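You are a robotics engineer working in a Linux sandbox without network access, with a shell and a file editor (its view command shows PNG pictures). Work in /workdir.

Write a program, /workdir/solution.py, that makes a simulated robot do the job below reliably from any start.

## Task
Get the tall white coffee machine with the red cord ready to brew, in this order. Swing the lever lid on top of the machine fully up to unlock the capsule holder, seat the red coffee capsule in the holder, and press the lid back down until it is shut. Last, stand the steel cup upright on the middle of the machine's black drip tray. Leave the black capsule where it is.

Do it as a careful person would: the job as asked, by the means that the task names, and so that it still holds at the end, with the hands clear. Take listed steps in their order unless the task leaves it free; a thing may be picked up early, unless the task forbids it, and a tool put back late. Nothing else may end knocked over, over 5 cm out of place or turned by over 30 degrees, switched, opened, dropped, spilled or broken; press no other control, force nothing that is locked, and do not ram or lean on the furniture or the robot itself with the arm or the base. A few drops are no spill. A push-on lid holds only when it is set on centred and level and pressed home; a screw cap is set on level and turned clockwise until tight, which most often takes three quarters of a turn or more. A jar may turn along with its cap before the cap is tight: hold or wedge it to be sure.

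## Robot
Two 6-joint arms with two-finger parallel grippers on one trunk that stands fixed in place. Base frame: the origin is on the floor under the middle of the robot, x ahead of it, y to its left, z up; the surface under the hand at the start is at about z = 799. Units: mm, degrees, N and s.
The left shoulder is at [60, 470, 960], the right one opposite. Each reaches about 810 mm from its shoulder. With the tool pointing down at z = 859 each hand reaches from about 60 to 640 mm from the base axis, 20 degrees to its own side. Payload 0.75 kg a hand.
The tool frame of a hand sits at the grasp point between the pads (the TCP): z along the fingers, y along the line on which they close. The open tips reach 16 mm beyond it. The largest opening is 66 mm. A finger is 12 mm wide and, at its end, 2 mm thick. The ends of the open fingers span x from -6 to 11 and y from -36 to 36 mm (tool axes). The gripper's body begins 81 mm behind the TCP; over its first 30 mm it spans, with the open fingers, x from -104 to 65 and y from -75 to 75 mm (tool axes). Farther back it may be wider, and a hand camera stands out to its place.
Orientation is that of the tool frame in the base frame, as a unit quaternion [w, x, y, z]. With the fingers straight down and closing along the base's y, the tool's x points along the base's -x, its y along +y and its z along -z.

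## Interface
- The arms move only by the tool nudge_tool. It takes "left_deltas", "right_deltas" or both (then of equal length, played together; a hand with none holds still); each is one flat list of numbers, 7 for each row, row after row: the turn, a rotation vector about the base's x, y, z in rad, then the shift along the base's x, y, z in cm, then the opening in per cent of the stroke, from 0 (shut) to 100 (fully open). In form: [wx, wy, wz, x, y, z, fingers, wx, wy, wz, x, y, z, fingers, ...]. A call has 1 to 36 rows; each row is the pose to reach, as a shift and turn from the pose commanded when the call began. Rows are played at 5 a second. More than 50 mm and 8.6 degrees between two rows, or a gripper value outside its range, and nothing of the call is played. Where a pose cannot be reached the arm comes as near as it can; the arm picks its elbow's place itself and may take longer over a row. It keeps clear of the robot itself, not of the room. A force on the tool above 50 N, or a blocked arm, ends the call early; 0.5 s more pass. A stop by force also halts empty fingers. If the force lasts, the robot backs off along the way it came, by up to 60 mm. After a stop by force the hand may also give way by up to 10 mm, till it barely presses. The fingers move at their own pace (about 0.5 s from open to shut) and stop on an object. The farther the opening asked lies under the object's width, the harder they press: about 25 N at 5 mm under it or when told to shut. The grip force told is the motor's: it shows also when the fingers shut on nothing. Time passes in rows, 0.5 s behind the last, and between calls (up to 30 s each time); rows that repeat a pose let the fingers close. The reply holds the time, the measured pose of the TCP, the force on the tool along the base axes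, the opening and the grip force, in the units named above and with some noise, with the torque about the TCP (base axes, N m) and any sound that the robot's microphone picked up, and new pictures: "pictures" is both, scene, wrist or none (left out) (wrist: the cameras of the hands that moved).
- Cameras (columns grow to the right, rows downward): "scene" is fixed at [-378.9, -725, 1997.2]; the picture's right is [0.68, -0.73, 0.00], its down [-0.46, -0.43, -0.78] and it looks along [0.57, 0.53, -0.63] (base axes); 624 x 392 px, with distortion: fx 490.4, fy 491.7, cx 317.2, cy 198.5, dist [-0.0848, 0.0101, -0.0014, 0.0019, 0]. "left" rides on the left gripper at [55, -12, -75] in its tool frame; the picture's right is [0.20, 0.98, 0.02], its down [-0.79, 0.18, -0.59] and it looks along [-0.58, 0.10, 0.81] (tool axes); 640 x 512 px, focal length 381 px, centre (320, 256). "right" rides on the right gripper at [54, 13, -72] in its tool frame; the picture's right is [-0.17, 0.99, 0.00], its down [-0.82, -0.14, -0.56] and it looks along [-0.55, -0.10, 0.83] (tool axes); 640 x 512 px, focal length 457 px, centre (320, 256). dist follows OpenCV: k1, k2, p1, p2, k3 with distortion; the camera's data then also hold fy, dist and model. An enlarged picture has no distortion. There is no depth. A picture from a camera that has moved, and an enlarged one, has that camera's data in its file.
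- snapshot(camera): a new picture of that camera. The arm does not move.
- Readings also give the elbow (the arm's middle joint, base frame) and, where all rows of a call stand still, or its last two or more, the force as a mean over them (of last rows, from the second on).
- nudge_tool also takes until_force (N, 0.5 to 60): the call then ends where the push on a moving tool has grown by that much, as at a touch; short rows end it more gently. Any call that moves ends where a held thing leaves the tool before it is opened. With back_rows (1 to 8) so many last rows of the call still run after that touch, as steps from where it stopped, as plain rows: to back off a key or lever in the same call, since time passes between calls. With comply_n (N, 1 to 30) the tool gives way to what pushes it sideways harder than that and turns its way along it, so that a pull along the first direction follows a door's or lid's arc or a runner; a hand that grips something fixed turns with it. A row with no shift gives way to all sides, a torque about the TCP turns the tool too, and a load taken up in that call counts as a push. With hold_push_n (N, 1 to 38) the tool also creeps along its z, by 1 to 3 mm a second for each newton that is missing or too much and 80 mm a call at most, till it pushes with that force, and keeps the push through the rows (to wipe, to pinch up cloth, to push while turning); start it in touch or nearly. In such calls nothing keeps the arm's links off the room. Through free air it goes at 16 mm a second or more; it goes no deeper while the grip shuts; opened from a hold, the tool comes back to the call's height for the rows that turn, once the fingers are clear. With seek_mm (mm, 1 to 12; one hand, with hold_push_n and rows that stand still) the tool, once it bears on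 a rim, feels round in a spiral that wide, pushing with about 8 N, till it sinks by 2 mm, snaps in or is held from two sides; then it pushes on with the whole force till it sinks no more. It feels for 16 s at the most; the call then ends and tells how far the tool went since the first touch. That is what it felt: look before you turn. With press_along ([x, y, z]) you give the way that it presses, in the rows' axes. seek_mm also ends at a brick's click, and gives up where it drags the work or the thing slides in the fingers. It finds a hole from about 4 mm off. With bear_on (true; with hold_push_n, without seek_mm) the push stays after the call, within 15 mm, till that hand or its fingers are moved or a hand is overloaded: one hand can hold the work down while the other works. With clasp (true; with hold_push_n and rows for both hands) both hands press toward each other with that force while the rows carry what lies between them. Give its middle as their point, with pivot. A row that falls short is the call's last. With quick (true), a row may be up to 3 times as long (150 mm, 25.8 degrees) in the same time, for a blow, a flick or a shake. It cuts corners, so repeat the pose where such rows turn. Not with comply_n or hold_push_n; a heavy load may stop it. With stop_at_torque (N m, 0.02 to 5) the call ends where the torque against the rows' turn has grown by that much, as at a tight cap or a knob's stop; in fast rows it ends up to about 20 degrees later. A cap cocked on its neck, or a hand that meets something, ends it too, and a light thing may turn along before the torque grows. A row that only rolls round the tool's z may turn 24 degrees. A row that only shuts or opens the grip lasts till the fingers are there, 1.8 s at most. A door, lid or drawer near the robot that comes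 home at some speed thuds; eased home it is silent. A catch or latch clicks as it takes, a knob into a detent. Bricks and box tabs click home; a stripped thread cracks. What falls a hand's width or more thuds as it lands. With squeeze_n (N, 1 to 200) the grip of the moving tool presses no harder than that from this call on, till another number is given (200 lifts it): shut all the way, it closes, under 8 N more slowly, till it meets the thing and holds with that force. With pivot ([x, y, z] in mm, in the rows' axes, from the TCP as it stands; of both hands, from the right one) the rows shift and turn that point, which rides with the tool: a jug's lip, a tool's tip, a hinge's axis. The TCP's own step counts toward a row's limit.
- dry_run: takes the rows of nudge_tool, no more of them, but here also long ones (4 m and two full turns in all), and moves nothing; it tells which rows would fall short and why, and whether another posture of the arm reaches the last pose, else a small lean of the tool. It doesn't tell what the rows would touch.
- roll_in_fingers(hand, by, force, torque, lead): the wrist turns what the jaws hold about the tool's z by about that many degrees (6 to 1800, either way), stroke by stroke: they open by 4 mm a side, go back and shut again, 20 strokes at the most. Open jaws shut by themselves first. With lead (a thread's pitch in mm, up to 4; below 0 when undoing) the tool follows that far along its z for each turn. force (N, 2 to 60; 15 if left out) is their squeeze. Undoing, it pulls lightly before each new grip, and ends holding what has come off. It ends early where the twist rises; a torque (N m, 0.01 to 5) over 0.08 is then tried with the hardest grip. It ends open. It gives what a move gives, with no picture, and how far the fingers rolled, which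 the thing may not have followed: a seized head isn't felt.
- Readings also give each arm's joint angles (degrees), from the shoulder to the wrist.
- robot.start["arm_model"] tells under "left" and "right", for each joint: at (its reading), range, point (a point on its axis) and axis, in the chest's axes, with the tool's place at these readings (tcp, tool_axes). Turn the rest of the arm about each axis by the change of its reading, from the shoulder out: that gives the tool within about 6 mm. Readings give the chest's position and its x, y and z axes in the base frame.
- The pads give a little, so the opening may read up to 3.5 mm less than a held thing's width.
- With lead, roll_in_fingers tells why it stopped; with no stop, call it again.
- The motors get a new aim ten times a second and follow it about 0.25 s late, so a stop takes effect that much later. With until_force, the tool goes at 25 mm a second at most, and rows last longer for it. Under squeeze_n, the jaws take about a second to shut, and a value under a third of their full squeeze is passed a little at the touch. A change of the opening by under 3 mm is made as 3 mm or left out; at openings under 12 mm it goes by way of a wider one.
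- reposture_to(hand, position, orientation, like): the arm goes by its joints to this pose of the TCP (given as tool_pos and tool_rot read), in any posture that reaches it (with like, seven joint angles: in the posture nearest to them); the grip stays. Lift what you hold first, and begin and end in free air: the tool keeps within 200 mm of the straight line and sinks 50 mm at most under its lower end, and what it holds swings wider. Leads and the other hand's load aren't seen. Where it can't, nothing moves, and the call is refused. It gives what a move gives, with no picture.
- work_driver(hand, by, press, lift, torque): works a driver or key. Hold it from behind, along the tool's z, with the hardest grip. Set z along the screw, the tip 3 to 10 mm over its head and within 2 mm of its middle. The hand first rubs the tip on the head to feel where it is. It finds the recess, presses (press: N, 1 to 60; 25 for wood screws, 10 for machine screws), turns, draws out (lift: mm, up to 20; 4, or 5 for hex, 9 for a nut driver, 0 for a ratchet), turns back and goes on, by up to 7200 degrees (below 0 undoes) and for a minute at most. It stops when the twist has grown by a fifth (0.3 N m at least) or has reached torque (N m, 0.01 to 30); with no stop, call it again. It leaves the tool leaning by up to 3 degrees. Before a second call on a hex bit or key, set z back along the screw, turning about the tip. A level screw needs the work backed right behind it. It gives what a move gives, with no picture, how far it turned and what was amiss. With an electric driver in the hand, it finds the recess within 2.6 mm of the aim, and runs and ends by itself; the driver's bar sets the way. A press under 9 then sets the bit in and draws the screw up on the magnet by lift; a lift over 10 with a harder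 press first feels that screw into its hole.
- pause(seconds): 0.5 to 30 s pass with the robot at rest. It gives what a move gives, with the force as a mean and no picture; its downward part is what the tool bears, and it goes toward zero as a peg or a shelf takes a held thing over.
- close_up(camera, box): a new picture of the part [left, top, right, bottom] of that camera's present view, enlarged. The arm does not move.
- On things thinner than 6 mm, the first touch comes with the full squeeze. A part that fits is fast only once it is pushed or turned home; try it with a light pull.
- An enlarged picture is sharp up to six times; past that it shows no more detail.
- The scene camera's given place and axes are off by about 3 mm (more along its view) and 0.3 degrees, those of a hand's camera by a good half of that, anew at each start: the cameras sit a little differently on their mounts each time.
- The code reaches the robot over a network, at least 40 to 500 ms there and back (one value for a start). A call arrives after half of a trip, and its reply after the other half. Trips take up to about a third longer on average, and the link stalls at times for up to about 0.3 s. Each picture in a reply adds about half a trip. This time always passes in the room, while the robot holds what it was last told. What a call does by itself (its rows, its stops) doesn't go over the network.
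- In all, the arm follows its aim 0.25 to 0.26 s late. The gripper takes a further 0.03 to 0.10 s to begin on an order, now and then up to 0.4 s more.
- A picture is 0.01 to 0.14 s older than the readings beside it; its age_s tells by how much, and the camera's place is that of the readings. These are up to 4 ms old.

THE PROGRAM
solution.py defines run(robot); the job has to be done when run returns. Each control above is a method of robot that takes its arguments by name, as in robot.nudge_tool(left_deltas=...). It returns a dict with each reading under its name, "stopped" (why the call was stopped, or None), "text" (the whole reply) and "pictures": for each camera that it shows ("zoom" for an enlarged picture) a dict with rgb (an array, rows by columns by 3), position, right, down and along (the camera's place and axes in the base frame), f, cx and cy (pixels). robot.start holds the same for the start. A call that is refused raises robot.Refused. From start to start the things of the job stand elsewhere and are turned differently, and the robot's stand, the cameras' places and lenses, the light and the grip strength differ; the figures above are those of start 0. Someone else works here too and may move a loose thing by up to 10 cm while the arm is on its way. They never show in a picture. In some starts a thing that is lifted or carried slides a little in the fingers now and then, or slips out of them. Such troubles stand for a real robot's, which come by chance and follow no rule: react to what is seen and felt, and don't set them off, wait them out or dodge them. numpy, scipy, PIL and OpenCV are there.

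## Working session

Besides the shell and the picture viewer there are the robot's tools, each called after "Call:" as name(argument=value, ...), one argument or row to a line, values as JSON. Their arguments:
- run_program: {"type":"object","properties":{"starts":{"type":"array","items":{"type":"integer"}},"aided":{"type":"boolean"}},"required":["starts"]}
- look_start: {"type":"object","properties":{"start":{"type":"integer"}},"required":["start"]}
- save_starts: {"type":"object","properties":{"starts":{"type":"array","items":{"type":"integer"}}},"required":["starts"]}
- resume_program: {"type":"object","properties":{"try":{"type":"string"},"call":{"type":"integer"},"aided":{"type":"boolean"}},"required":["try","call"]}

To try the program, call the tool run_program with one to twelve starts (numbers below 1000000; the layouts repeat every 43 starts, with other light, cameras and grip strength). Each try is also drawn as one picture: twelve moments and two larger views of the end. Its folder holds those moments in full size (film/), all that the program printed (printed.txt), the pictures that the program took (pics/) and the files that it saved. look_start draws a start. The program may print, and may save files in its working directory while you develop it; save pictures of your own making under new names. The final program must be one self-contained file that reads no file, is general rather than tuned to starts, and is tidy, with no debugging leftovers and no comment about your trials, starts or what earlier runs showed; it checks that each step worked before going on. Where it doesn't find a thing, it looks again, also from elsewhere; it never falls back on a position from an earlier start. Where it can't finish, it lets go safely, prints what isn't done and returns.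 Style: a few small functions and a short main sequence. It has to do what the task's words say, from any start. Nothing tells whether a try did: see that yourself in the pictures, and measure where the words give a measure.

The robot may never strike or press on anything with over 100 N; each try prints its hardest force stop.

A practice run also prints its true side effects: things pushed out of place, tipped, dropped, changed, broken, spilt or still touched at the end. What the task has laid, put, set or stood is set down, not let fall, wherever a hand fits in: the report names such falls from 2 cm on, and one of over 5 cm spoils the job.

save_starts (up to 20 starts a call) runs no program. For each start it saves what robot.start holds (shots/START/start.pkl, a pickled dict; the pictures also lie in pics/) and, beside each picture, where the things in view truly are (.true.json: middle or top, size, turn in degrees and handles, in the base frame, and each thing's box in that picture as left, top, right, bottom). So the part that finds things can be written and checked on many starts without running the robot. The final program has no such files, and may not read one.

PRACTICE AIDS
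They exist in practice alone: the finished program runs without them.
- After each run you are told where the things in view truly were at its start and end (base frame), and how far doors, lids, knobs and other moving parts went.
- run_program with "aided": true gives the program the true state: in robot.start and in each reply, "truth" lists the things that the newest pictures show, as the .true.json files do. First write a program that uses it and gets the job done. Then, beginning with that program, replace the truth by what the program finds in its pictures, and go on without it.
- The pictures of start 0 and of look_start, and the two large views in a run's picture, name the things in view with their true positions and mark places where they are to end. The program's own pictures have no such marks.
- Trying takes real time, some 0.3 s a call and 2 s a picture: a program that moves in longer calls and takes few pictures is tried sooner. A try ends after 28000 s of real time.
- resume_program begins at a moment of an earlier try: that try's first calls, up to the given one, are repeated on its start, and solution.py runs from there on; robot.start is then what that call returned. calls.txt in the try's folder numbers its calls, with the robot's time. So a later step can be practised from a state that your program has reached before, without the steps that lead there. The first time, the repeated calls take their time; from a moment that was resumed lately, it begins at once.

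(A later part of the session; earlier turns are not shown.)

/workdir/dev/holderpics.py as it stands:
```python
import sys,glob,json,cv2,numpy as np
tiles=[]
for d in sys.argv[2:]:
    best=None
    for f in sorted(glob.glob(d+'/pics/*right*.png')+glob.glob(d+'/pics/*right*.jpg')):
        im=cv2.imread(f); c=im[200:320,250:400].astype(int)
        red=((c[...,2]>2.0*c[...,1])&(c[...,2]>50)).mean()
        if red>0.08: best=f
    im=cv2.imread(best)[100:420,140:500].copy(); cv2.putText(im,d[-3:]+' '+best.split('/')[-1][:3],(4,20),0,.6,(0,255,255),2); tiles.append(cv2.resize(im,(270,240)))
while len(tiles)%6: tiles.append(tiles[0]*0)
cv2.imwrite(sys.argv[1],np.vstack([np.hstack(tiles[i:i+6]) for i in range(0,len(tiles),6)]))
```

View /tmp/h074.png

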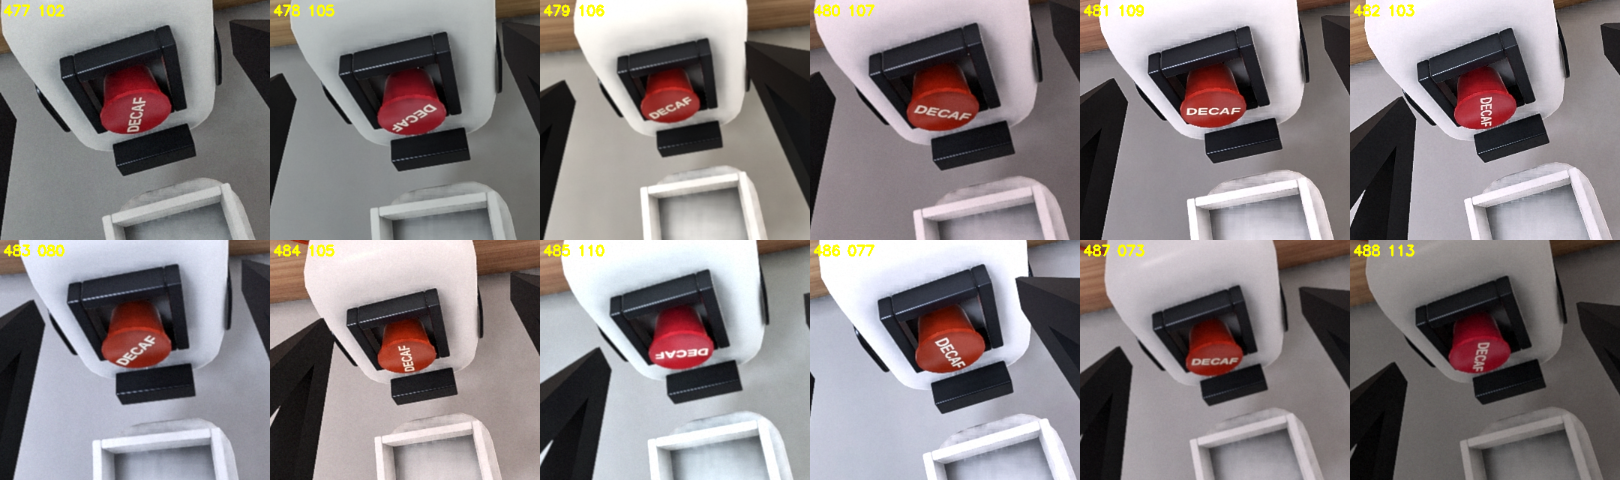

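Call:
run_program(
  starts=[489,490,491,492,493,494,495,496,497,498,499,500],
)

```text
start 489: the program ran to its end; ended at 295 s after 177 calls; force stops 0; side effects: none; picture: runs/075_start489/film.png
truly, at the start (base frame, mm): capsule lid middle [552.0, -319.0, 1145.0], turned to -0.0 degrees (shut 0.0, open 100.0); coffee capsule middle [384.0, 146.0, 814.0], turned -116.0 degrees; capsule holder top [548.0, -320.0, 1106.0], turned -86.0 degrees; steel cup middle [355.0, 382.0, 843.0], turned -2.0 degrees; coffee machine drip tray top [521.0, -321.0, 868.0], turned -86.0 degrees; capsule coffee machine middle [598.0, -316.0, 963.0], turned -86.0 degrees
truly, at the end (base frame, mm): capsule lid middle [552.0, -320.0, 1145.0], turned to -0.0 degrees (shut 0.0, open 100.0); coffee capsule middle [549.0, -321.0, 1119.0], turned -179.0 degrees; capsule holder top [548.0, -321.0, 1106.0], turned -86.0 degrees; steel cup middle [521.0, -317.0, 910.0], turned -33.0 degrees; coffee machine drip tray top [521.0, -322.0, 868.0], turned -86.0 degrees; long coffee key middle [482.0, -343.0, 1044.0], slid to -0.0 (shut 0.0, open 2.0); capsule coffee machine middle [598.0, -317.0, 963.0], turned -86.0 degrees
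truly, parts that move: capsule lid turns from 0 (shut) to 100 (open) degrees: -0 at the start, -0 to 100 on the way, -0 at the end; long coffee key slides from 0 (shut) to 2 (open) mm: -0 at the start, -0 to -0 on the way, -0 at the end; espresso key slides from 0 (shut) to 2 (open) mm: -0 at the start, -0 to -0 on the way, -0 at the end; humidifier mist dial turns from 0 (shut) to 120 (open) degrees: 0 at the start, 0 to 0 on the way, 0 at the end; long counter near door turns from 0 (shut) to 100 (open) degrees: 0 at the start, 0 to 0 on the way, 0 at the end; long counter far door turns from 0 (shut) to 100 (open) degrees: 0 at the start, 0 to 0 on the way, 0 at the end
The machine is ready to brew.

start 490: the program ran to its end; ended at 305 s after 164 calls; force stops 0; side effects: none; picture: runs/075_start490/film.png
truly, at the start (base frame, mm): capsule lid middle [514.0, -369.0, 1149.0], turned to -0.0 degrees (shut 0.0, open 100.0); coffee capsule middle [329.0, 181.0, 819.0], turned -132.0 degrees; steel cup middle [436.0, 218.0, 844.0], turned -123.0 degrees; coffee machine drip tray top [483.0, -370.0, 872.0], turned -89.0 degrees; capsule coffee machine middle [560.0, -368.0, 967.0], turned -89.0 degrees; long spoon middle [378.0, 753.0, 807.0], turned 173.0 degrees; coffee machine tank middle [660.0, -366.0, 945.0], turned -89.0 degrees
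truly, at the end (base frame, mm): capsule lid middle [514.0, -369.0, 1149.0], turned to -0.0 degrees (shut 0.0, open 100.0); steel cup middle [483.0, -368.0, 911.0], turned -138.0 degrees; coffee machine drip tray top [483.0, -370.0, 872.0], turned -89.0 degrees; long coffee key middle [443.0, -389.0, 1048.0], slid to -0.0 (shut 0.0, open 2.0); capsule coffee machine middle [560.0, -369.0, 967.0], turned -89.0 degrees
truly, parts that move: capsule lid turns from 0 (shut) to 100 (open) degrees: -0 at the start, -0 to 100 on the way, -0 at the end; espresso key slides from 0 (shut) to 2 (open) mm: -0 at the start, -0 to -0 on the way, -0 at the end; long coffee key slides from 0 (shut) to 2 (open) mm: -0 at the start, -0 to -0 on the way, -0 at the end; toaster browning dial turns from 0 (shut) to 250 (open) degrees: 100 at the start, 100 to 100 on the way, 100 at the end; humidifier mist dial turns from 0 (shut) to 120 (open) degrees: 0 at the start, 0 to 0 on the way, 0 at the end; long counter near door turns from 0 (shut) to 100 (open) degrees: 0 at the start, 0 to 0 on the way, 0 at the end
The machine is ready to brew.

start 491: the program ran to its end; ended at 314 s after 196 calls; force stops 0; side effects: none; picture: runs/075_start491/film.png
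truly, at the start (base frame, mm): capsule lid middle [594.0, -287.0, 1144.0], turned to -0.0 degrees (shut 0.0, open 100.0); coffee capsule middle [481.0, 186.0, 814.0], turned 175.0 degrees; steel cup middle [447.0, 300.0, 838.0], turned 25.0 degrees; coffee machine drip tray top [563.0, -290.0, 867.0], turned -85.0 degrees; television power key middle [637.0, -681.0, 1065.0], slid to -0.0 (shut 0.0, open 2.0); capsule coffee machine middle [639.0, -283.0, 962.0], turned -85.0 degrees
truly, at the end (base frame, mm): capsule lid middle [594.0, -286.0, 1144.0], turned to -0.0 degrees (shut 0.0, open 100.0); coffee capsule middle [592.0, -287.0, 1119.0], turned 109.0 degrees; steel cup middle [563.0, -293.0, 905.0], turned -18.0 degrees; coffee machine drip tray top [563.0, -290.0, 867.0], turned -85.0 degrees
truly, parts that move: capsule lid turns from 0 (shut) to 100 (open) degrees: -0 at the start, -0 to 100 on the way, -0 at the end; television power key slides from 0 (shut) to 2 (open) mm: -0 at the start, -0 to -0 on the way, -0 at the end; espresso key slides from 0 (shut) to 2 (open) mm: -0 at the start, -0 to -0 on the way, -0 at the end; long coffee key slides from 0 (shut) to 2 (open) mm: -0 at the start, -0 to -0 on the way, -0 at the end; humidifier mist dial turns from 0 (shut) to 120 (open) degrees: 0 at the start, 0 to 0 on the way, 0 at the end
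The machine is ready to brew.

start 492: the program ran to its end; ended at 458 s after 228 calls; force stops 0; side effects: none; picture: runs/075_start492/film.png
truly, at the start (base frame, mm): capsule lid middle [533.0, -330.0, 1153.0], turned to -0.0 degrees (shut 0.0, open 100.0); coffee capsule middle [397.0, 221.0, 822.0], turned 136.0 degrees; steel cup middle [322.0, 264.0, 851.0], turned 110.0 degrees; coffee machine drip tray top [502.0, -333.0, 876.0], turned -85.0 degrees; long coffee key middle [463.0, -355.0, 1052.0], slid to -0.0 (shut 0.0, open 2.0); espresso key middle [460.0, -319.0, 1052.0], slid to -0.0 (shut 0.0, open 2.0); capsule coffee machine middle [579.0, -326.0, 971.0], turned -85.0 degrees; humidifier mist dial middle [589.0, 451.0, 851.0], turned to 0.0 degrees (shut 0.0, open 120.0); humidifier tank middle [675.0, 502.0, 964.0], turned -93.0 degrees; long spoon middle [318.0, 779.0, 811.0], turned 177.0 degrees
truly, at the end (base frame, mm): capsule lid middle [533.0, -330.0, 1153.0], turned to -0.0 degrees (shut 0.0, open 100.0); coffee capsule middle [530.0, -330.0, 1127.0], turned 66.0 degrees; steel cup middle [500.0, -332.0, 918.0], turned 89.0 degrees; coffee machine drip tray top [502.0, -334.0, 876.0], turned -85.0 degrees; long coffee key middle [463.0, -355.0, 1052.0], slid to -0.0 (shut 0.0, open 2.0); espresso key middle [460.0, -319.0, 1052.0], slid to -0.0 (shut 0.0, open 2.0); capsule coffee machine middle [579.0, -326.0, 971.0], turned -85.0 degrees; toaster browning dial middle [444.0, 773.0, 847.0], turned to 100.0 degrees (shut 0.0, open 250.0); humidifier mist dial middle [589.0, 451.0, 851.0], turned to 0.0 degrees (shut 0.0, open 120.0)
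truly, parts that move: capsule lid turns from 0 (shut) to 100 (open) degrees: -0 at the start, -0 to 100 on the way, -0 at the end; long coffee key slides from 0 (shut) to 2 (open) mm: -0 at the start, -0 to -0 on the way, -0 at the end; espresso key slides from 0 (shut) to 2 (open) mm: -0 at the start, -0 to -0 on the way, -0 at the end; humidifier mist dial turns from 0 (shut) to 120 (open) degrees: 0 at the start, 0 to 0 on the way, 0 at the end; toaster browning dial turns from 0 (shut) to 250 (open) degrees: 100 at the start, 100 to 100 on the way, 100 at the end; long counter near door turns from 0 (shut) to 100 (open) degrees: 0 at the start, 0 to 0 on the way, 0 at the end; long counter far door turns from 0 (shut) to 100 (open) degrees: 0 at the start, 0 to 0 on the way, 0 at the end
Trying to stand the cup on the tray: the right arm was stopped: stopped in row 7 (right hand): the held thing left the tool; the commanded pose is now the measured one
Trying to stand the cup on the tray: the steel cup does not stand where it was expected
The machine is ready to brew.

start 493: the program ran to its end; ended at 304 s after 163 calls; force stops 0; side effects: none; picture: runs/075_start493/film.png
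truly, at the start (base frame, mm): capsule lid middle [371.0, -852.0, 1142.0], turned to -0.0 degrees (shut 0.0, open 100.0); coffee capsule middle [626.0, -444.0, 812.0], turned -112.0 degrees; capsule holder top [367.0, -849.0, 1103.0], turned -127.0 degrees; steel cup middle [543.0, -342.0, 836.0], turned 97.0 degrees; coffee machine drip tray top [346.0, -833.0, 865.0], turned -127.0 degrees; long coffee key middle [303.0, -823.0, 1041.0], slid to -0.0 (shut 0.0, open 2.0); espresso key middle [325.0, -794.0, 1041.0], slid to -0.0 (shut 0.0, open 2.0); capsule coffee machine middle [407.0, -880.0, 960.0], turned -127.0 degrees
truly, at the end (base frame, mm): capsule lid middle [370.0, -853.0, 1142.0], turned to -0.0 degrees (shut 0.0, open 100.0); capsule holder top [366.0, -851.0, 1103.0], turned -127.0 degrees; steel cup middle [342.0, -836.0, 903.0], turned 56.0 degrees; coffee machine drip tray top [345.0, -835.0, 865.0], turned -127.0 degrees
truly, parts that move: capsule lid turns from 0 (shut) to 100 (open) degrees: -0 at the start, -0 to 100 on the way, -0 at the end; long coffee key slides from 0 (shut) to 2 (open) mm: -0 at the start, -0 to -0 on the way, -0 at the end; espresso key slides from 0 (shut) to 2 (open) mm: -0 at the start, -0 to -0 on the way, -0 at the end; humidifier mist dial turns from 0 (shut) to 120 (open) degrees: 0 at the start, 0 to 0 on the way, 0 at the end; long counter near door turns from 0 (shut) to 100 (open) degrees: 0 at the start, 0 to 0 on the way, 0 at the end
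Trying to stand the cup on the tray: the steel cup does not stand where it was expected
Trying to stand the cup on the tray: the right arm was stopped: stopped in row 8 (right hand): the held thing left the tool; the commanded pose is now the measured one
The machine is ready to brew.

start 494: the program ran to its end; ended at 267 s after 169 calls; force stops 0; side effects: none; picture: runs/075_start494/film.png
truly, at the start (base frame, mm): capsule lid middle [442.0, -764.0, 1144.0], turned to -0.0 degrees (shut 0.0, open 100.0); coffee capsule middle [699.0, -302.0, 813.0], turned -106.0 degrees; capsule holder top [438.0, -762.0, 1105.0], turned -121.0 degrees; steel cup middle [725.0, -214.0, 840.0], turned -51.0 degrees; coffee machine drip tray top [415.0, -748.0, 867.0], turned -121.0 degrees; long coffee key middle [370.0, -743.0, 1043.0], slid to -0.0 (shut 0.0, open 2.0); espresso key middle [389.0, -712.0, 1043.0], slid to -0.0 (shut 0.0, open 2.0); capsule coffee machine middle [481.0, -787.0, 962.0], turned -121.0 degrees
truly, at the end (base frame, mm): capsule lid middle [442.0, -764.0, 1144.0], turned to -0.0 degrees (shut 0.0, open 100.0); capsule holder top [438.0, -762.0, 1105.0], turned -120.0 degrees; steel cup middle [414.0, -749.0, 907.0], turned -129.0 degrees; coffee machine drip tray top [414.0, -748.0, 867.0], turned -120.0 degrees; capsule coffee machine middle [481.0, -788.0, 962.0], turned -120.0 degrees
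truly, parts that move: capsule lid turns from 0 (shut) to 100 (open) degrees: -0 at the start, -0 to 100 on the way, -0 at the end; long coffee key slides from 0 (shut) to 2 (open) mm: -0 at the start, -0 to -0 on the way, -0 at the end; espresso key slides from 0 (shut) to 2 (open) mm: -0 at the start, -0 to -0 on the way, -0 at the end; humidifier mist dial turns from 0 (shut) to 120 (open) degrees: 0 at the start, 0 to 0 on the way, 0 at the end; long counter near door turns from 0 (shut) to 100 (open) degrees: 0 at the start, 0 to 0 on the way, 0 at the end
The machine is ready to brew.

start 495: the program ran to its end; ended at 245 s after 133 calls; force stops 0; side effects: none; picture: runs/075_start495/film.png
truly, at the start (base frame, mm): capsule lid middle [456.0, -807.0, 1143.0], turned to -0.0 degrees (shut 0.0, open 100.0); coffee capsule middle [690.0, -340.0, 812.0], turned -88.0 degrees; capsule holder top [452.0, -805.0, 1104.0], turned -121.0 degrees; steel cup middle [665.0, -201.0, 838.0], turned 58.0 degrees; coffee machine drip tray top [428.0, -791.0, 866.0], turned -121.0 degrees; long coffee key middle [384.0, -786.0, 1042.0], slid to -0.0 (shut 0.0, open 2.0); espresso key middle [403.0, -755.0, 1042.0], slid to -0.0 (shut 0.0, open 2.0); capsule coffee machine middle [494.0, -831.0, 961.0], turned -121.0 degrees
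truly, at the end (base frame, mm): capsule lid middle [457.0, -806.0, 1143.0], turned to -0.0 degrees (shut 0.0, open 100.0); coffee capsule middle [453.0, -804.0, 1117.0], turned -129.0 degrees; capsule holder top [452.0, -804.0, 1104.0], turned -121.0 degrees; steel cup middle [430.0, -790.0, 905.0], turned -21.0 degrees; coffee machine drip tray top [429.0, -790.0, 866.0], turned -121.0 degrees
truly, parts that move: capsule lid turns from 0 (shut) to 100 (open) degrees: -0 at the start, -0 to 100 on the way, -0 at the end; long coffee key slides from 0 (shut) to 2 (open) mm: -0 at the start, -0 to -0 on the way, -0 at the end; espresso key slides from 0 (shut) to 2 (open) mm: -0 at the start, -0 to -0 on the way, -0 at the end; humidifier mist dial turns from 0 (shut) to 120 (open) degrees: 0 at the start, 0 to 0 on the way, 0 at the end; long counter near door turns from 0 (shut) to 100 (open) degrees: 0 at the start, 0 to 0 on the way, 0 at the end
The machine is ready to brew.

start 496: the program ran to its end; ended at 377 s after 184 calls; force stops 0; side effects: none; picture: runs/075_start496/film.png
truly, at the start (base frame, mm): capsule lid middle [555.0, -289.0, 1142.0], turned to -0.0 degrees (shut 0.0, open 100.0); coffee capsule middle [290.0, 308.0, 812.0], turned -75.0 degrees; steel cup middle [441.0, 324.0, 838.0], turned 6.0 degrees; coffee machine drip tray top [524.0, -294.0, 865.0], turned -81.0 degrees; long coffee key middle [487.0, -319.0, 1041.0], slid to -0.0 (shut 0.0, open 2.0); espresso key middle [481.0, -283.0, 1041.0], slid to -0.0 (shut 0.0, open 2.0); capsule coffee machine middle [600.0, -282.0, 961.0], turned -81.0 degrees; humidifier mist dial middle [556.0, 494.0, 840.0], turned to 0.0 degrees (shut 0.0, open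 120.0); humidifier tank middle [639.0, 551.0, 953.0], turned -89.0 degrees
truly, at the end (base frame, mm): capsule lid middle [555.0, -289.0, 1142.0], turned to -0.0 degrees (shut 0.0, open 100.0); steel cup middle [524.0, -294.0, 905.0], turned -23.0 degrees; long coffee key middle [487.0, -319.0, 1041.0], slid to -0.0 (shut 0.0, open 2.0); espresso key middle [481.0, -284.0, 1041.0], slid to -0.0 (shut 0.0, open 2.0); humidifier mist dial middle [556.0, 494.0, 840.0], turned to 0.0 degrees (shut 0.0, open 120.0); toaster browning dial middle [390.0, 805.0, 836.0], turned to 100.0 degrees (shut 0.0, open 250.0); capsule coffee machine middle [600.0, -282.0, 961.0], turned -81.0 degrees
truly, parts that move: capsule lid turns from 0 (shut) to 100 (open) degrees: -0 at the start, -0 to 100 on the way, -0 at the end; long coffee key slides from 0 (shut) to 2 (open) mm: -0 at the start, -0 to -0 on the way, -0 at the end; espresso key slides from 0 (shut) to 2 (open) mm: -0 at the start, -0 to -0 on the way, -0 at the end; humidifier mist dial turns from 0 (shut) to 120 (open) degrees: 0 at the start, 0 to 0 on the way, 0 at the end; toaster browning dial turns from 0 (shut) to 250 (open) degrees: 100 at the start, 100 to 100 on the way, 100 at the end; long counter near door turns from 0 (shut) to 100 (open) degrees: 0 at the start, 0 to 0 on the way, 0 at the end; long counter far door turns from 0 (shut) to 100 (open) degrees: 0 at the start, 0 to 0 on the way, 0 at the end
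The machine is ready to brew.

start 497: the program ran to its end; ended at 320 s after 185 calls; force stops 0; side effects: none; picture: runs/075_start497/film.png
truly, at the start (base frame, mm): capsule lid middle [578.0, -254.0, 1143.0], turned to -0.0 degrees (shut 0.0, open 100.0); coffee capsule middle [363.0, 259.0, 813.0], turned -149.0 degrees; steel cup middle [325.0, 481.0, 840.0], turned 143.0 degrees; coffee machine drip tray top [547.0, -260.0, 866.0], turned -79.0 degrees; long coffee key middle [511.0, -286.0, 1042.0], slid to -0.0 (shut 0.0, open 2.0); espresso key middle [504.0, -251.0, 1042.0], slid to -0.0 (shut 0.0, open 2.0); television power key middle [664.0, -641.0, 1064.0], slid to -0.0 (shut 0.0, open 2.0); humidifier mist dial middle [555.0, 528.0, 841.0], turned to 0.0 degrees (shut 0.0, open 120.0); humidifier tank middle [636.0, 588.0, 954.0], turned -87.0 degrees; capsule coffee machine middle [622.0, -246.0, 961.0], turned -79.0 degrees
truly, at the end (base frame, mm): capsule lid middle [578.0, -254.0, 1143.0], turned to -0.0 degrees (shut 0.0, open 100.0); steel cup middle [543.0, -259.0, 907.0], turned 117.0 degrees; coffee machine drip tray top [547.0, -261.0, 866.0], turned -79.0 degrees; long spoon middle [253.0, 828.0, 801.0], turned -177.0 degrees; long coffee key middle [511.0, -286.0, 1042.0], slid to -0.0 (shut 0.0, open 2.0); espresso key middle [504.0, -251.0, 1042.0], slid to -0.0 (shut 0.0, open 2.0); humidifier mist dial middle [555.0, 528.0, 841.0], turned to 0.0 degrees (shut 0.0, open 120.0); toaster browning dial middle [379.0, 834.0, 837.0], turned to 100.0 degrees (shut 0.0, open 250.0)
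truly, parts that move: capsule lid turns from 0 (shut) to 100 (open) degrees: -0 at the start, -0 to 100 on the way, -0 at the end; long coffee key slides from 0 (shut) to 2 (open) mm: -0 at the start, -0 to -0 on the way, -0 at the end; espresso key slides from 0 (shut) to 2 (open) mm: -0 at the start, -0 to -0 on the way, -0 at the end; television power key slides from 0 (shut) to 2 (open) mm: -0 at the start, -0 to -0 on the way, -0 at the end; humidifier mist dial turns from 0 (shut) to 120 (open) degrees: 0 at the start, 0 to 0 on the way, 0 at the end; toaster browning dial turns from 0 (shut) to 250 (open) degrees: 100 at the start, 100 to 100 on the way, 100 at the end; long counter near door turns from 0 (shut) to 100 (open) degrees: 0 at the start, 0 to 0 on the way, 0 at the end; long counter far door turns from 0 (shut) to 100 (open) degrees: 0 at the start, 0 to 0 on the way, 0 at the end
The machine is ready to brew.

start 498: the program ran to its end; ended at 265 s after 149 calls; force stops 0; side effects: none; picture: runs/075_start498/film.png
truly, at the start (base frame, mm): capsule lid middle [405.0, -846.0, 1134.0], turned to -0.0 degrees (shut 0.0, open 100.0); coffee capsule middle [557.0, -394.0, 804.0], turned -174.0 degrees; capsule holder top [401.0, -844.0, 1095.0], turned -120.0 degrees; steel cup middle [628.0, -170.0, 831.0], turned 161.0 degrees; coffee machine drip tray top [377.0, -831.0, 857.0], turned -120.0 degrees; long coffee key middle [333.0, -826.0, 1033.0], slid to -0.0 (shut 0.0, open 2.0); espresso key middle [351.0, -795.0, 1033.0], slid to -0.0 (shut 0.0, open 2.0); capsule coffee machine middle [444.0, -869.0, 953.0], turned -120.0 degrees
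truly, at the end (base frame, mm): capsule lid middle [404.0, -846.0, 1134.0], turned to -0.0 degrees (shut 0.0, open 100.0); capsule holder top [400.0, -844.0, 1095.0], turned -121.0 degrees; steel cup middle [378.0, -831.0, 898.0], turned 81.0 degrees; coffee machine drip tray top [376.0, -830.0, 857.0], turned -121.0 degrees
truly, parts that move: capsule lid turns from 0 (shut) to 100 (open) degrees: -0 at the start, -0 to 100 on the way, -0 at the end; long coffee key slides from 0 (shut) to 2 (open) mm: -0 at the start, -0 to -0 on the way, -0 at the end; espresso key slides from 0 (shut) to 2 (open) mm: -0 at the start, -0 to -0 on the way, -0 at the end; humidifier mist dial turns from 0 (shut) to 120 (open) degrees: 0 at the start, 0 to 0 on the way, 0 at the end; long counter near door turns from 0 (shut) to 100 (open) degrees: 0 at the start, 0 to 0 on the way, 0 at the end
Trying to stand the cup on the tray: the steel cup does not stand where it was expected
The machine is ready to brew.

start 499: the program ran to its end; ended at 387 s after 230 calls; force stops 0; side effects: none; picture: runs/075_start499/film.png
truly, at the start (base frame, mm): capsule lid middle [585.0, -287.0, 1146.0], turned to -0.0 degrees (shut 0.0, open 100.0); coffee capsule middle [324.0, 237.0, 816.0], turned -62.0 degrees; steel cup middle [284.0, 389.0, 845.0], turned 112.0 degrees; coffee machine drip tray top [554.0, -294.0, 869.0], turned -77.0 degrees; long coffee key middle [519.0, -321.0, 1045.0], slid to -0.0 (shut 0.0, open 2.0); humidifier tank middle [613.0, 557.0, 957.0], turned -85.0 degrees; humidifier mist dial middle [534.0, 494.0, 844.0], turned to 0.0 degrees (shut 0.0, open 120.0); capsule coffee machine middle [629.0, -277.0, 965.0], turned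 -77.0 degrees; humidifier middle [615.0, 527.0, 927.0], turned -85.0 degrees; long spoon middle [221.0, 783.0, 805.0], turned -175.0 degrees
truly, at the end (base frame, mm): capsule lid middle [585.0, -287.0, 1146.0], turned to -0.0 degrees (shut 0.0, open 100.0); steel cup middle [552.0, -293.0, 912.0], turned 88.0 degrees; coffee machine drip tray top [554.0, -294.0, 869.0], turned -77.0 degrees; long coffee key middle [518.0, -321.0, 1045.0], slid to -0.0 (shut 0.0, open 2.0); humidifier mist dial middle [534.0, 494.0, 844.0], turned to 0.0 degrees (shut 0.0, open 120.0); humidifier tank middle [613.0, 557.0, 957.0], turned -85.0 degrees
truly, parts that move: capsule lid turns from 0 (shut) to 100 (open) degrees: -0 at the start, -0 to 100 on the way, -0 at the end; long coffee key slides from 0 (shut) to 2 (open) mm: -0 at the start, -0 to -0 on the way, -0 at the end; humidifier mist dial turns from 0 (shut) to 120 (open) degrees: 0 at the start, 0 to 0 on the way, 0 at the end; toaster browning dial turns from 0 (shut) to 250 (open) degrees: 100 at the start, 100 to 100 on the way, 100 at the end; espresso key slides from 0 (shut) to 2 (open) mm: -0 at the start, -0 to -0 on the way, -0 at the end; toaster lever slides from 0 (shut) to 76 (open) mm: -0 at the start, -0 to -0 on the way, -0 at the end; long counter near door turns from 0 (shut) to 100 (open) degrees: 0 at the start, 0 to 0 on the way, 0 at the end; long counter far door turns from 0 (shut) to 100 (open) degrees: 0 at the start, 0 to 0 on the way, 0 at the end
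Trying to stand the cup on the tray: the steel cup does not stand where it was expected
The machine is ready to brew.

start 500: the program ran to its end; ended at 347 s after 186 calls; force stops 0; side effects: none; picture: runs/075_start500/film.png
truly, at the start (base frame, mm): capsule lid middle [568.0, -253.0, 1148.0], turned to -0.0 degrees (shut 0.0, open 100.0); coffee capsule middle [374.0, 189.0, 817.0], turned 75.0 degrees; steel cup middle [389.0, 427.0, 841.0], turned -169.0 degrees; coffee machine drip tray top [537.0, -260.0, 871.0], turned -79.0 degrees; humidifier mist dial middle [548.0, 529.0, 846.0], turned to 0.0 degrees (shut 0.0, open 120.0); humidifier tank middle [629.0, 588.0, 959.0], turned -87.0 degrees; capsule coffee machine middle [613.0, -245.0, 966.0], turned -79.0 degrees
truly, at the end (base frame, mm): capsule lid middle [568.0, -254.0, 1148.0], turned to -0.0 degrees (shut 0.0, open 100.0); coffee capsule middle [566.0, -259.0, 1122.0], turned 16.0 degrees; steel cup middle [534.0, -259.0, 908.0], turned 160.0 degrees; humidifier mist dial middle [548.0, 529.0, 846.0], turned to 0.0 degrees (shut 0.0, open 120.0)
truly, parts that move: capsule lid turns from 0 (shut) to 100 (open) degrees: -0 at the start, -0 to 100 on the way, -0 at the end; humidifier mist dial turns from 0 (shut) to 120 (open) degrees: 0 at the start, 0 to 0 on the way, 0 at the end; espresso key slides from 0 (shut) to 2 (open) mm: -0 at the start, -0 to -0 on the way, -0 at the end; long coffee key slides from 0 (shut) to 2 (open) mm: -0 at the start, -0 to -0 on the way, -0 at the end
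The machine is ready to brew.
```

```bash
cd /workdir && python3 dev/holderpics.py /tmp/h075.png runs/075_*; for s in 492 493; do grep -n -i "left the tool\|thud" runs/075_start$s/calls.txt | cut -c1-260; done
```

```text
(no output)
```

View /tmp/h075.png

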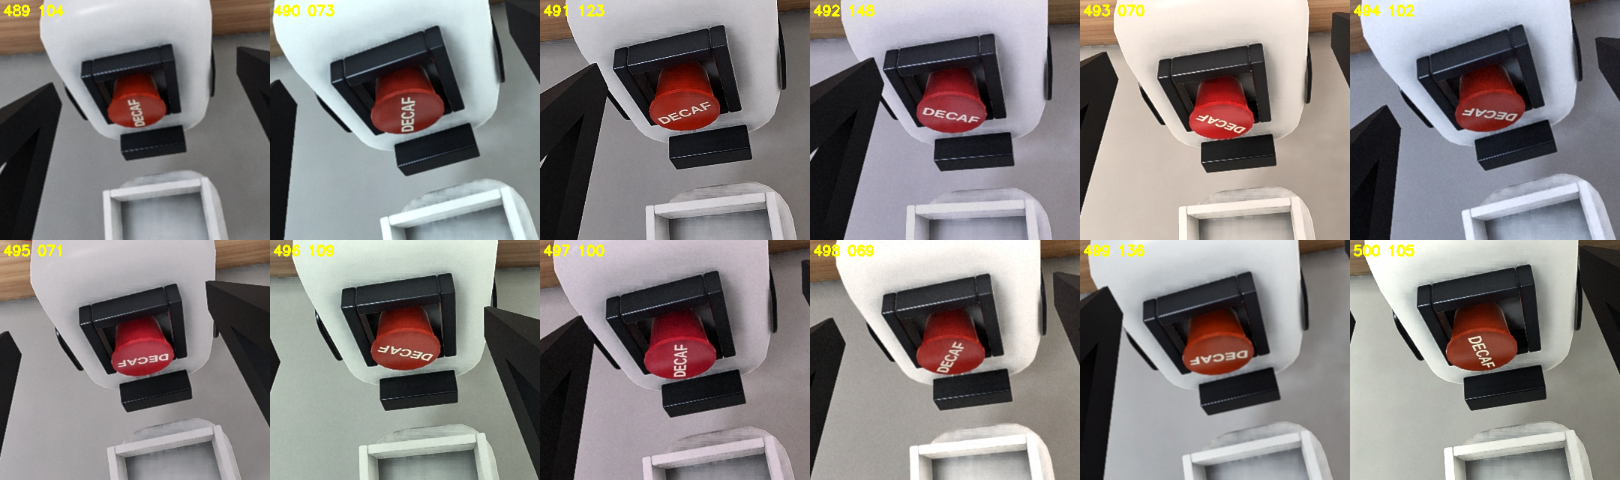

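View /workdir/runs/075_start492/film.png

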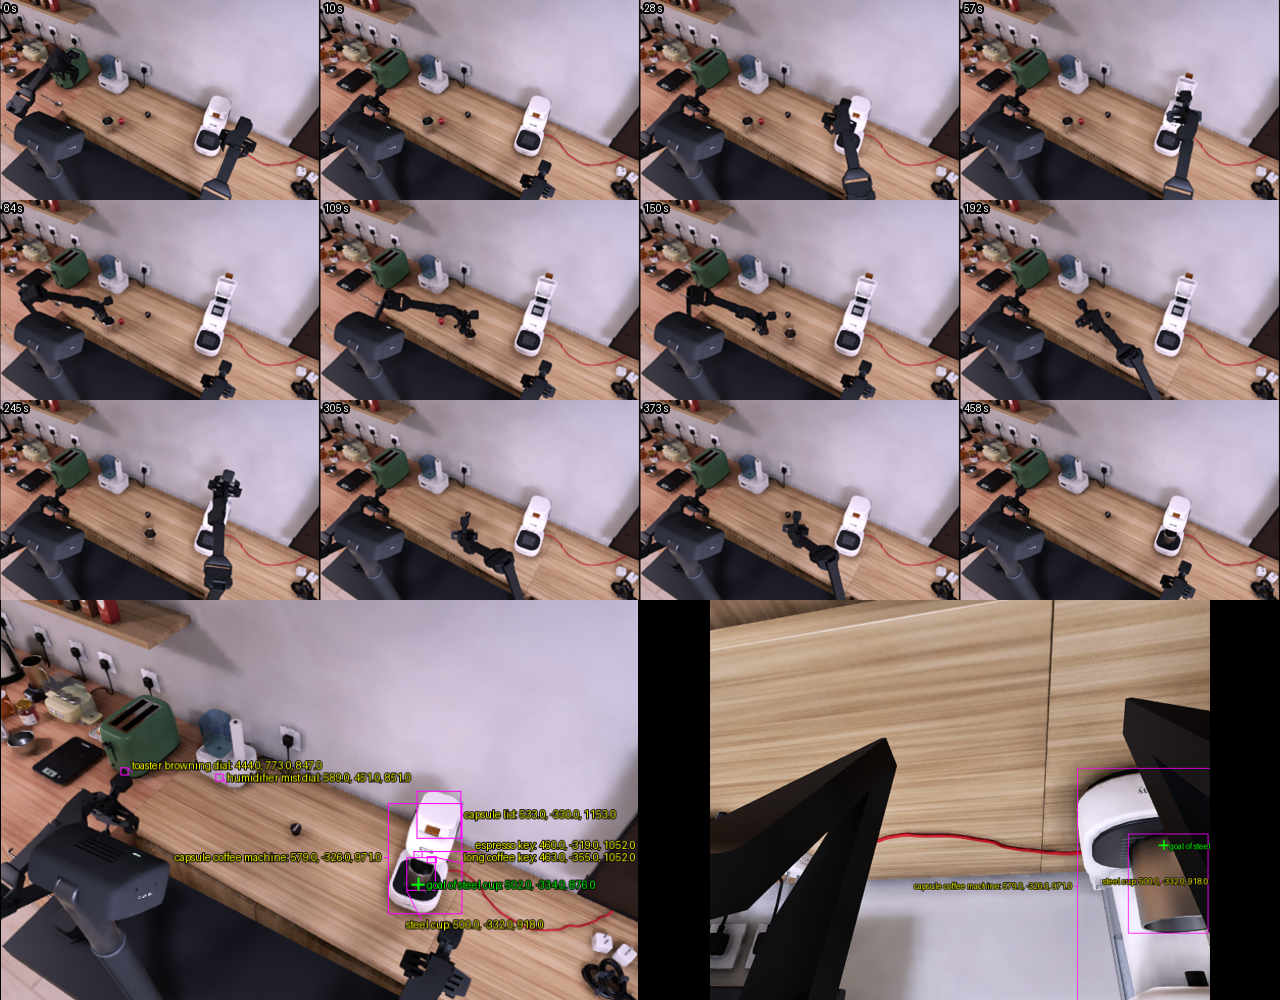

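Call:
run_program(
  starts=[501,502,503,504,505,506,507],
)

```text
start 501: the program ran to its end; ended at 327 s after 186 calls; force stops 0; side effects: none; picture: runs/076_start501/film.png
truly, at the start (base frame, mm): capsule lid middle [554.0, -235.0, 1150.0], turned to -0.0 degrees (shut 0.0, open 100.0); coffee capsule middle [407.0, 275.0, 820.0], turned 42.0 degrees; steel cup middle [504.0, 420.0, 849.0], turned -149.0 degrees; coffee machine drip tray top [523.0, -240.0, 873.0], turned -82.0 degrees; television power key middle [622.0, -626.0, 1071.0], slid to -0.0 (shut 0.0, open 2.0); humidifier mist dial middle [567.0, 547.0, 848.0], turned to 0.0 degrees (shut 0.0, open 120.0); humidifier tank middle [651.0, 603.0, 961.0], turned -90.0 degrees; capsule coffee machine middle [599.0, -229.0, 968.0], turned -82.0 degrees
truly, at the end (base frame, mm): capsule lid middle [553.0, -235.0, 1150.0], turned to -0.0 degrees (shut 0.0, open 100.0); coffee capsule middle [551.0, -238.0, 1125.0], turned -20.0 degrees; steel cup middle [521.0, -239.0, 916.0], turned -158.0 degrees; coffee machine drip tray top [522.0, -240.0, 873.0], turned -82.0 degrees; humidifier mist dial middle [567.0, 547.0, 848.0], turned to 0.0 degrees (shut 0.0, open 120.0)
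truly, parts that move: capsule lid turns from 0 (shut) to 100 (open) degrees: -0 at the start, -0 to 100 on the way, -0 at the end; television power key slides from 0 (shut) to 2 (open) mm: -0 at the start, -0 to -0 on the way, -0 at the end; humidifier mist dial turns from 0 (shut) to 120 (open) degrees: 0 at the start, 0 to 0 on the way, 0 at the end; espresso key slides from 0 (shut) to 2 (open) mm: -0 at the start, -0 to -0 on the way, -0 at the end; long coffee key slides from 0 (shut) to 2 (open) mm: -0 at the start, -0 to -0 on the way, -0 at the end
The machine is ready to brew.

start 502: the program ran to its end; ended at 331 s after 191 calls; force stops 0; side effects: none; picture: runs/076_start502/film.png
truly, at the start (base frame, mm): capsule lid middle [610.0, -377.0, 1153.0], turned to -0.0 degrees (shut 0.0, open 100.0); coffee capsule middle [443.0, 254.0, 822.0], turned 157.0 degrees; steel cup middle [502.0, 355.0, 846.0], turned 42.0 degrees; coffee machine drip tray top [578.0, -379.0, 876.0], turned -87.0 degrees; long coffee key middle [539.0, -399.0, 1052.0], slid to -0.0 (shut 0.0, open 2.0); espresso key middle [537.0, -363.0, 1052.0], slid to -0.0 (shut 0.0, open 2.0); capsule coffee machine middle [655.0, -375.0, 971.0], turned -87.0 degrees; long spoon middle [443.0, 741.0, 811.0], turned 175.0 degrees
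truly, at the end (base frame, mm): capsule lid middle [610.0, -376.0, 1153.0], turned to -0.0 degrees (shut 0.0, open 100.0); steel cup middle [582.0, -377.0, 913.0], turned -5.0 degrees; coffee machine drip tray top [578.0, -378.0, 876.0], turned -87.0 degrees; long coffee key middle [539.0, -398.0, 1052.0], slid to -0.0 (shut 0.0, open 2.0); espresso key middle [537.0, -362.0, 1052.0], slid to -0.0 (shut 0.0, open 2.0); long spoon middle [443.0, 741.0, 811.0], turned 175.0 degrees
truly, parts that move: capsule lid turns from 0 (shut) to 100 (open) degrees: -0 at the start, -0 to 100 on the way, -0 at the end; long coffee key slides from 0 (shut) to 2 (open) mm: -0 at the start, -0 to -0 on the way, -0 at the end; espresso key slides from 0 (shut) to 2 (open) mm: -0 at the start, -0 to -0 on the way, -0 at the end; humidifier mist dial turns from 0 (shut) to 120 (open) degrees: 0 at the start, 0 to 0 on the way, 0 at the end
The machine is ready to brew.

start 503: the program ran to its end; ended at 355 s after 185 calls; force stops 0; side effects: none; picture: runs/076_start503/film.png
truly, at the start (base frame, mm): capsule lid middle [606.0, -314.0, 1139.0], turned to -0.0 degrees (shut 0.0, open 100.0); coffee capsule middle [390.0, 201.0, 809.0], turned 130.0 degrees; steel cup middle [406.0, 397.0, 836.0], turned 81.0 degrees; coffee machine drip tray top [575.0, -318.0, 862.0], turned -83.0 degrees; espresso key middle [533.0, -305.0, 1038.0], slid to -0.0 (shut 0.0, open 2.0); capsule coffee machine middle [651.0, -309.0, 958.0], turned -83.0 degrees; television power key middle [663.0, -707.0, 1060.0], slid to -0.0 (shut 0.0, open 2.0)
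truly, at the end (base frame, mm): capsule lid middle [606.0, -315.0, 1139.0], turned to -0.0 degrees (shut 0.0, open 100.0); steel cup middle [573.0, -319.0, 903.0], turned 50.0 degrees; coffee machine drip tray top [575.0, -320.0, 862.0], turned -83.0 degrees; long coffee key middle [536.0, -342.0, 1038.0], slid to -0.0 (shut 0.0, open 2.0); espresso key middle [532.0, -306.0, 1038.0], slid to -0.0 (shut 0.0, open 2.0)
truly, parts that move: capsule lid turns from 0 (shut) to 100 (open) degrees: -0 at the start, -0 to 100 on the way, -0 at the end; espresso key slides from 0 (shut) to 2 (open) mm: -0 at the start, -0 to -0 on the way, -0 at the end; television power key slides from 0 (shut) to 2 (open) mm: -0 at the start, -0 to -0 on the way, -0 at the end; long coffee key slides from 0 (shut) to 2 (open) mm: -0 at the start, -0 to -0 on the way, -0 at the end; humidifier mist dial turns from 0 (shut) to 120 (open) degrees: 0 at the start, 0 to 0 on the way, 0 at the end; long counter near door turns from 0 (shut) to 100 (open) degrees: 0 at the start, 0 to 0 on the way, 0 at the end; long counter far door turns from 0 (shut) to 100 (open) degrees: 0 at the start, 0 to 0 on the way, 0 at the end; toaster lever slides from 0 (shut) to 76 (open) mm: -0 at the start, -0 to -0 on the way, -0 at the end
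The machine is ready to brew.

start 504: the program ran to its end; ended at 280 s after 131 calls; force stops 0; side effects: none; picture: runs/076_start504/film.png
truly, at the start (base frame, mm): capsule lid middle [398.0, -825.0, 1151.0], turned to -0.0 degrees (shut 0.0, open 100.0); coffee capsule middle [583.0, -386.0, 820.0], turned -47.0 degrees; capsule holder top [394.0, -823.0, 1112.0], turned -125.0 degrees; steel cup middle [730.0, -280.0, 844.0], turned -46.0 degrees; coffee machine drip tray top [372.0, -807.0, 874.0], turned -125.0 degrees; long coffee key middle [329.0, -799.0, 1050.0], slid to -0.0 (shut 0.0, open 2.0); espresso key middle [349.0, -770.0, 1050.0], slid to -0.0 (shut 0.0, open 2.0); capsule coffee machine middle [435.0, -851.0, 969.0], turned -125.0 degrees
truly, at the end (base frame, mm): capsule lid middle [399.0, -824.0, 1151.0], turned to -0.0 degrees (shut 0.0, open 100.0); coffee capsule middle [397.0, -823.0, 1125.0], turned -120.0 degrees; capsule holder top [395.0, -822.0, 1112.0], turned -125.0 degrees; steel cup middle [374.0, -806.0, 911.0], turned -77.0 degrees; coffee machine drip tray top [373.0, -806.0, 874.0], turned -125.0 degrees; capsule coffee machine middle [436.0, -851.0, 969.0], turned -125.0 degrees
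truly, parts that move: capsule lid turns from 0 (shut) to 100 (open) degrees: -0 at the start, -0 to 100 on the way, -0 at the end; long coffee key slides from 0 (shut) to 2 (open) mm: -0 at the start, -0 to -0 on the way, -0 at the end; espresso key slides from 0 (shut) to 2 (open) mm: -0 at the start, -0 to -0 on the way, -0 at the end; humidifier mist dial turns from 0 (shut) to 120 (open) degrees: 0 at the start, 0 to 0 on the way, 0 at the end; long counter near door turns from 0 (shut) to 100 (open) degrees: 0 at the start, 0 to 0 on the way, 0 at the end
The machine is ready to brew.

start 505: the program ran to its end; ended at 315 s after 190 calls; force stops 0; side effects: none; picture: runs/076_start505/film.png
truly, at the start (base frame, mm): capsule lid middle [542.0, -260.0, 1152.0], turned to -0.0 degrees (shut 0.0, open 100.0); coffee capsule middle [368.0, 296.0, 822.0], turned 110.0 degrees; steel cup middle [516.0, 340.0, 851.0], turned -64.0 degrees; coffee machine drip tray top [510.0, -263.0, 875.0], turned -85.0 degrees; long coffee key middle [472.0, -285.0, 1051.0], slid to -0.0 (shut 0.0, open 2.0); espresso key middle [468.0, -249.0, 1051.0], slid to -0.0 (shut 0.0, open 2.0); television power key middle [588.0, -653.0, 1073.0], slid to -0.0 (shut 0.0, open 2.0); capsule coffee machine middle [587.0, -256.0, 970.0], turned -85.0 degrees; humidifier mist dial middle [598.0, 521.0, 850.0], turned to 0.0 degrees (shut 0.0, open 120.0); humidifier tank middle [684.0, 572.0, 963.0], turned -93.0 degrees
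truly, at the end (base frame, mm): capsule lid middle [542.0, -259.0, 1152.0], turned to -0.0 degrees (shut 0.0, open 100.0); steel cup middle [509.0, -260.0, 918.0], turned -87.0 degrees; long coffee key middle [472.0, -284.0, 1051.0], slid to -0.0 (shut 0.0, open 2.0); espresso key middle [468.0, -248.0, 1051.0], slid to -0.0 (shut 0.0, open 2.0); humidifier mist dial middle [598.0, 521.0, 850.0], turned to 0.0 degrees (shut 0.0, open 120.0); capsule coffee machine middle [587.0, -256.0, 970.0], turned -85.0 degrees
truly, parts that move: capsule lid turns from 0 (shut) to 100 (open) degrees: -0 at the start, -0 to 100 on the way, -0 at the end; long coffee key slides from 0 (shut) to 2 (open) mm: -0 at the start, -0 to -0 on the way, -0 at the end; espresso key slides from 0 (shut) to 2 (open) mm: -0 at the start, -0 to -0 on the way, -0 at the end; television power key slides from 0 (shut) to 2 (open) mm: -0 at the start, -0 to -0 on the way, -0 at the end; humidifier mist dial turns from 0 (shut) to 120 (open) degrees: 0 at the start, 0 to 0 on the way, 0 at the end; long counter near door turns from 0 (shut) to 100 (open) degrees: 0 at the start, 0 to 0 on the way, 0 at the end; long counter far door turns from 0 (shut) to 100 (open) degrees: 0 at the start, 0 to 0 on the way, 0 at the end
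The machine is ready to brew.

start 506: the program ran to its end; ended at 448 s after 212 calls; force stops 0; side effects: none; picture: runs/076_start506/film.png
truly, at the start (base frame, mm): capsule lid middle [559.0, -222.0, 1139.0], turned to -0.0 degrees (shut 0.0, open 100.0); coffee capsule middle [357.0, 288.0, 808.0], turned 81.0 degrees; steel cup middle [547.0, 337.0, 837.0], turned 27.0 degrees; coffee machine drip tray top [528.0, -226.0, 861.0], turned -84.0 degrees; long coffee key middle [489.0, -248.0, 1037.0], slid to -0.0 (shut 0.0, open 2.0); espresso key middle [485.0, -212.0, 1037.0], slid to -0.0 (shut 0.0, open 2.0); television power key middle [609.0, -616.0, 1060.0], slid to -0.0 (shut 0.0, open 2.0); capsule coffee machine middle [604.0, -218.0, 957.0], turned -84.0 degrees
truly, at the end (base frame, mm): capsule lid middle [560.0, -225.0, 1139.0], turned to -0.0 degrees (shut 0.0, open 100.0); steel cup middle [524.0, -225.0, 904.0], turned 49.0 degrees; long coffee key middle [490.0, -252.0, 1037.0], slid to -0.0 (shut 0.0, open 2.0); espresso key middle [486.0, -216.0, 1037.0], slid to -0.0 (shut 0.0, open 2.0); long spoon middle [334.0, 885.0, 797.0], turned 178.0 degrees
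truly, parts that move: capsule lid turns from 0 (shut) to 100 (open) degrees: -0 at the start, -0 to 100 on the way, -0 at the end; long coffee key slides from 0 (shut) to 2 (open) mm: -0 at the start, -0 to -0 on the way, -0 at the end; espresso key slides from 0 (shut) to 2 (open) mm: -0 at the start, -0 to -0 on the way, -0 at the end; television power key slides from 0 (shut) to 2 (open) mm: -0 at the start, -0 to -0 on the way, -0 at the end; humidifier mist dial turns from 0 (shut) to 120 (open) degrees: 0 at the start, 0 to 0 on the way, 0 at the end; long counter near door turns from 0 (shut) to 100 (open) degrees: 0 at the start, 0 to 0 on the way, 0 at the end; long counter far door turns from 0 (shut) to 100 (open) degrees: 0 at the start, 0 to 0 on the way, 0 at the end
Trying to stand the cup on the tray: the left arm was stopped: stopped in row 2 (left hand): the held thing left the tool; the commanded pose is now the measured one
The machine is ready to brew.

start 507: the program ran to its end; ended at 365 s after 204 calls; force stops 0; side effects: none; picture: runs/076_start507/film.png
truly, at the start (base frame, mm): capsule lid middle [565.0, -267.0, 1145.0], turned to -0.0 degrees (shut 0.0, open 100.0); coffee capsule middle [408.0, 293.0, 815.0], turned -83.0 degrees; steel cup middle [390.0, 392.0, 839.0], turned -113.0 degrees; coffee machine drip tray top [535.0, -274.0, 868.0], turned -79.0 degrees; long coffee key middle [498.0, -299.0, 1044.0], slid to -0.0 (shut 0.0, open 2.0); espresso key middle [491.0, -264.0, 1044.0], slid to -0.0 (shut 0.0, open 2.0); humidifier mist dial middle [547.0, 515.0, 843.0], turned to 0.0 degrees (shut 0.0, open 120.0); humidifier tank middle [628.0, 574.0, 956.0], turned -87.0 degrees; television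 power key middle [650.0, -655.0, 1066.0], slid to -0.0 (shut 0.0, open 2.0); capsule coffee machine middle [610.0, -259.0, 963.0], turned -79.0 degrees
truly, at the end (base frame, mm): capsule lid middle [565.0, -267.0, 1145.0], turned to -0.0 degrees (shut 0.0, open 100.0); steel cup middle [532.0, -272.0, 906.0], turned -131.0 degrees; long coffee key middle [498.0, -298.0, 1044.0], slid to -0.0 (shut 0.0, open 2.0); espresso key middle [491.0, -263.0, 1044.0], slid to -0.0 (shut 0.0, open 2.0); humidifier mist dial middle [547.0, 515.0, 843.0], turned to 0.0 degrees (shut 0.0, open 120.0); toaster browning dial middle [372.0, 822.0, 839.0], turned to 100.0 degrees (shut 0.0, open 250.0)
truly, parts that move: capsule lid turns from 0 (shut) to 100 (open) degrees: -0 at the start, -0 to 100 on the way, -0 at the end; long coffee key slides from 0 (shut) to 2 (open) mm: -0 at the start, -0 to -0 on the way, -0 at the end; espresso key slides from 0 (shut) to 2 (open) mm: -0 at the start, -0 to -0 on the way, -0 at the end; humidifier mist dial turns from 0 (shut) to 120 (open) degrees: 0 at the start, 0 to 0 on the way, 0 at the end; television power key slides from 0 (shut) to 2 (open) mm: -0 at the start, -0 to -0 on the way, -0 at the end; toaster browning dial turns from 0 (shut) to 250 (open) degrees: 100 at the start, 100 to 100 on the way, 100 at the end; long counter near door turns from 0 (shut) to 100 (open) degrees: 0 at the start, 0 to 0 on the way, 0 at the end; long counter far door turns from 0 (shut) to 100 (open) degrees: 0 at the start, 0 to 0 on the way, 0 at the end
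Trying to stand the cup on the tray: the steel cup does not stand where it was expected
The machine is ready to brew.
```

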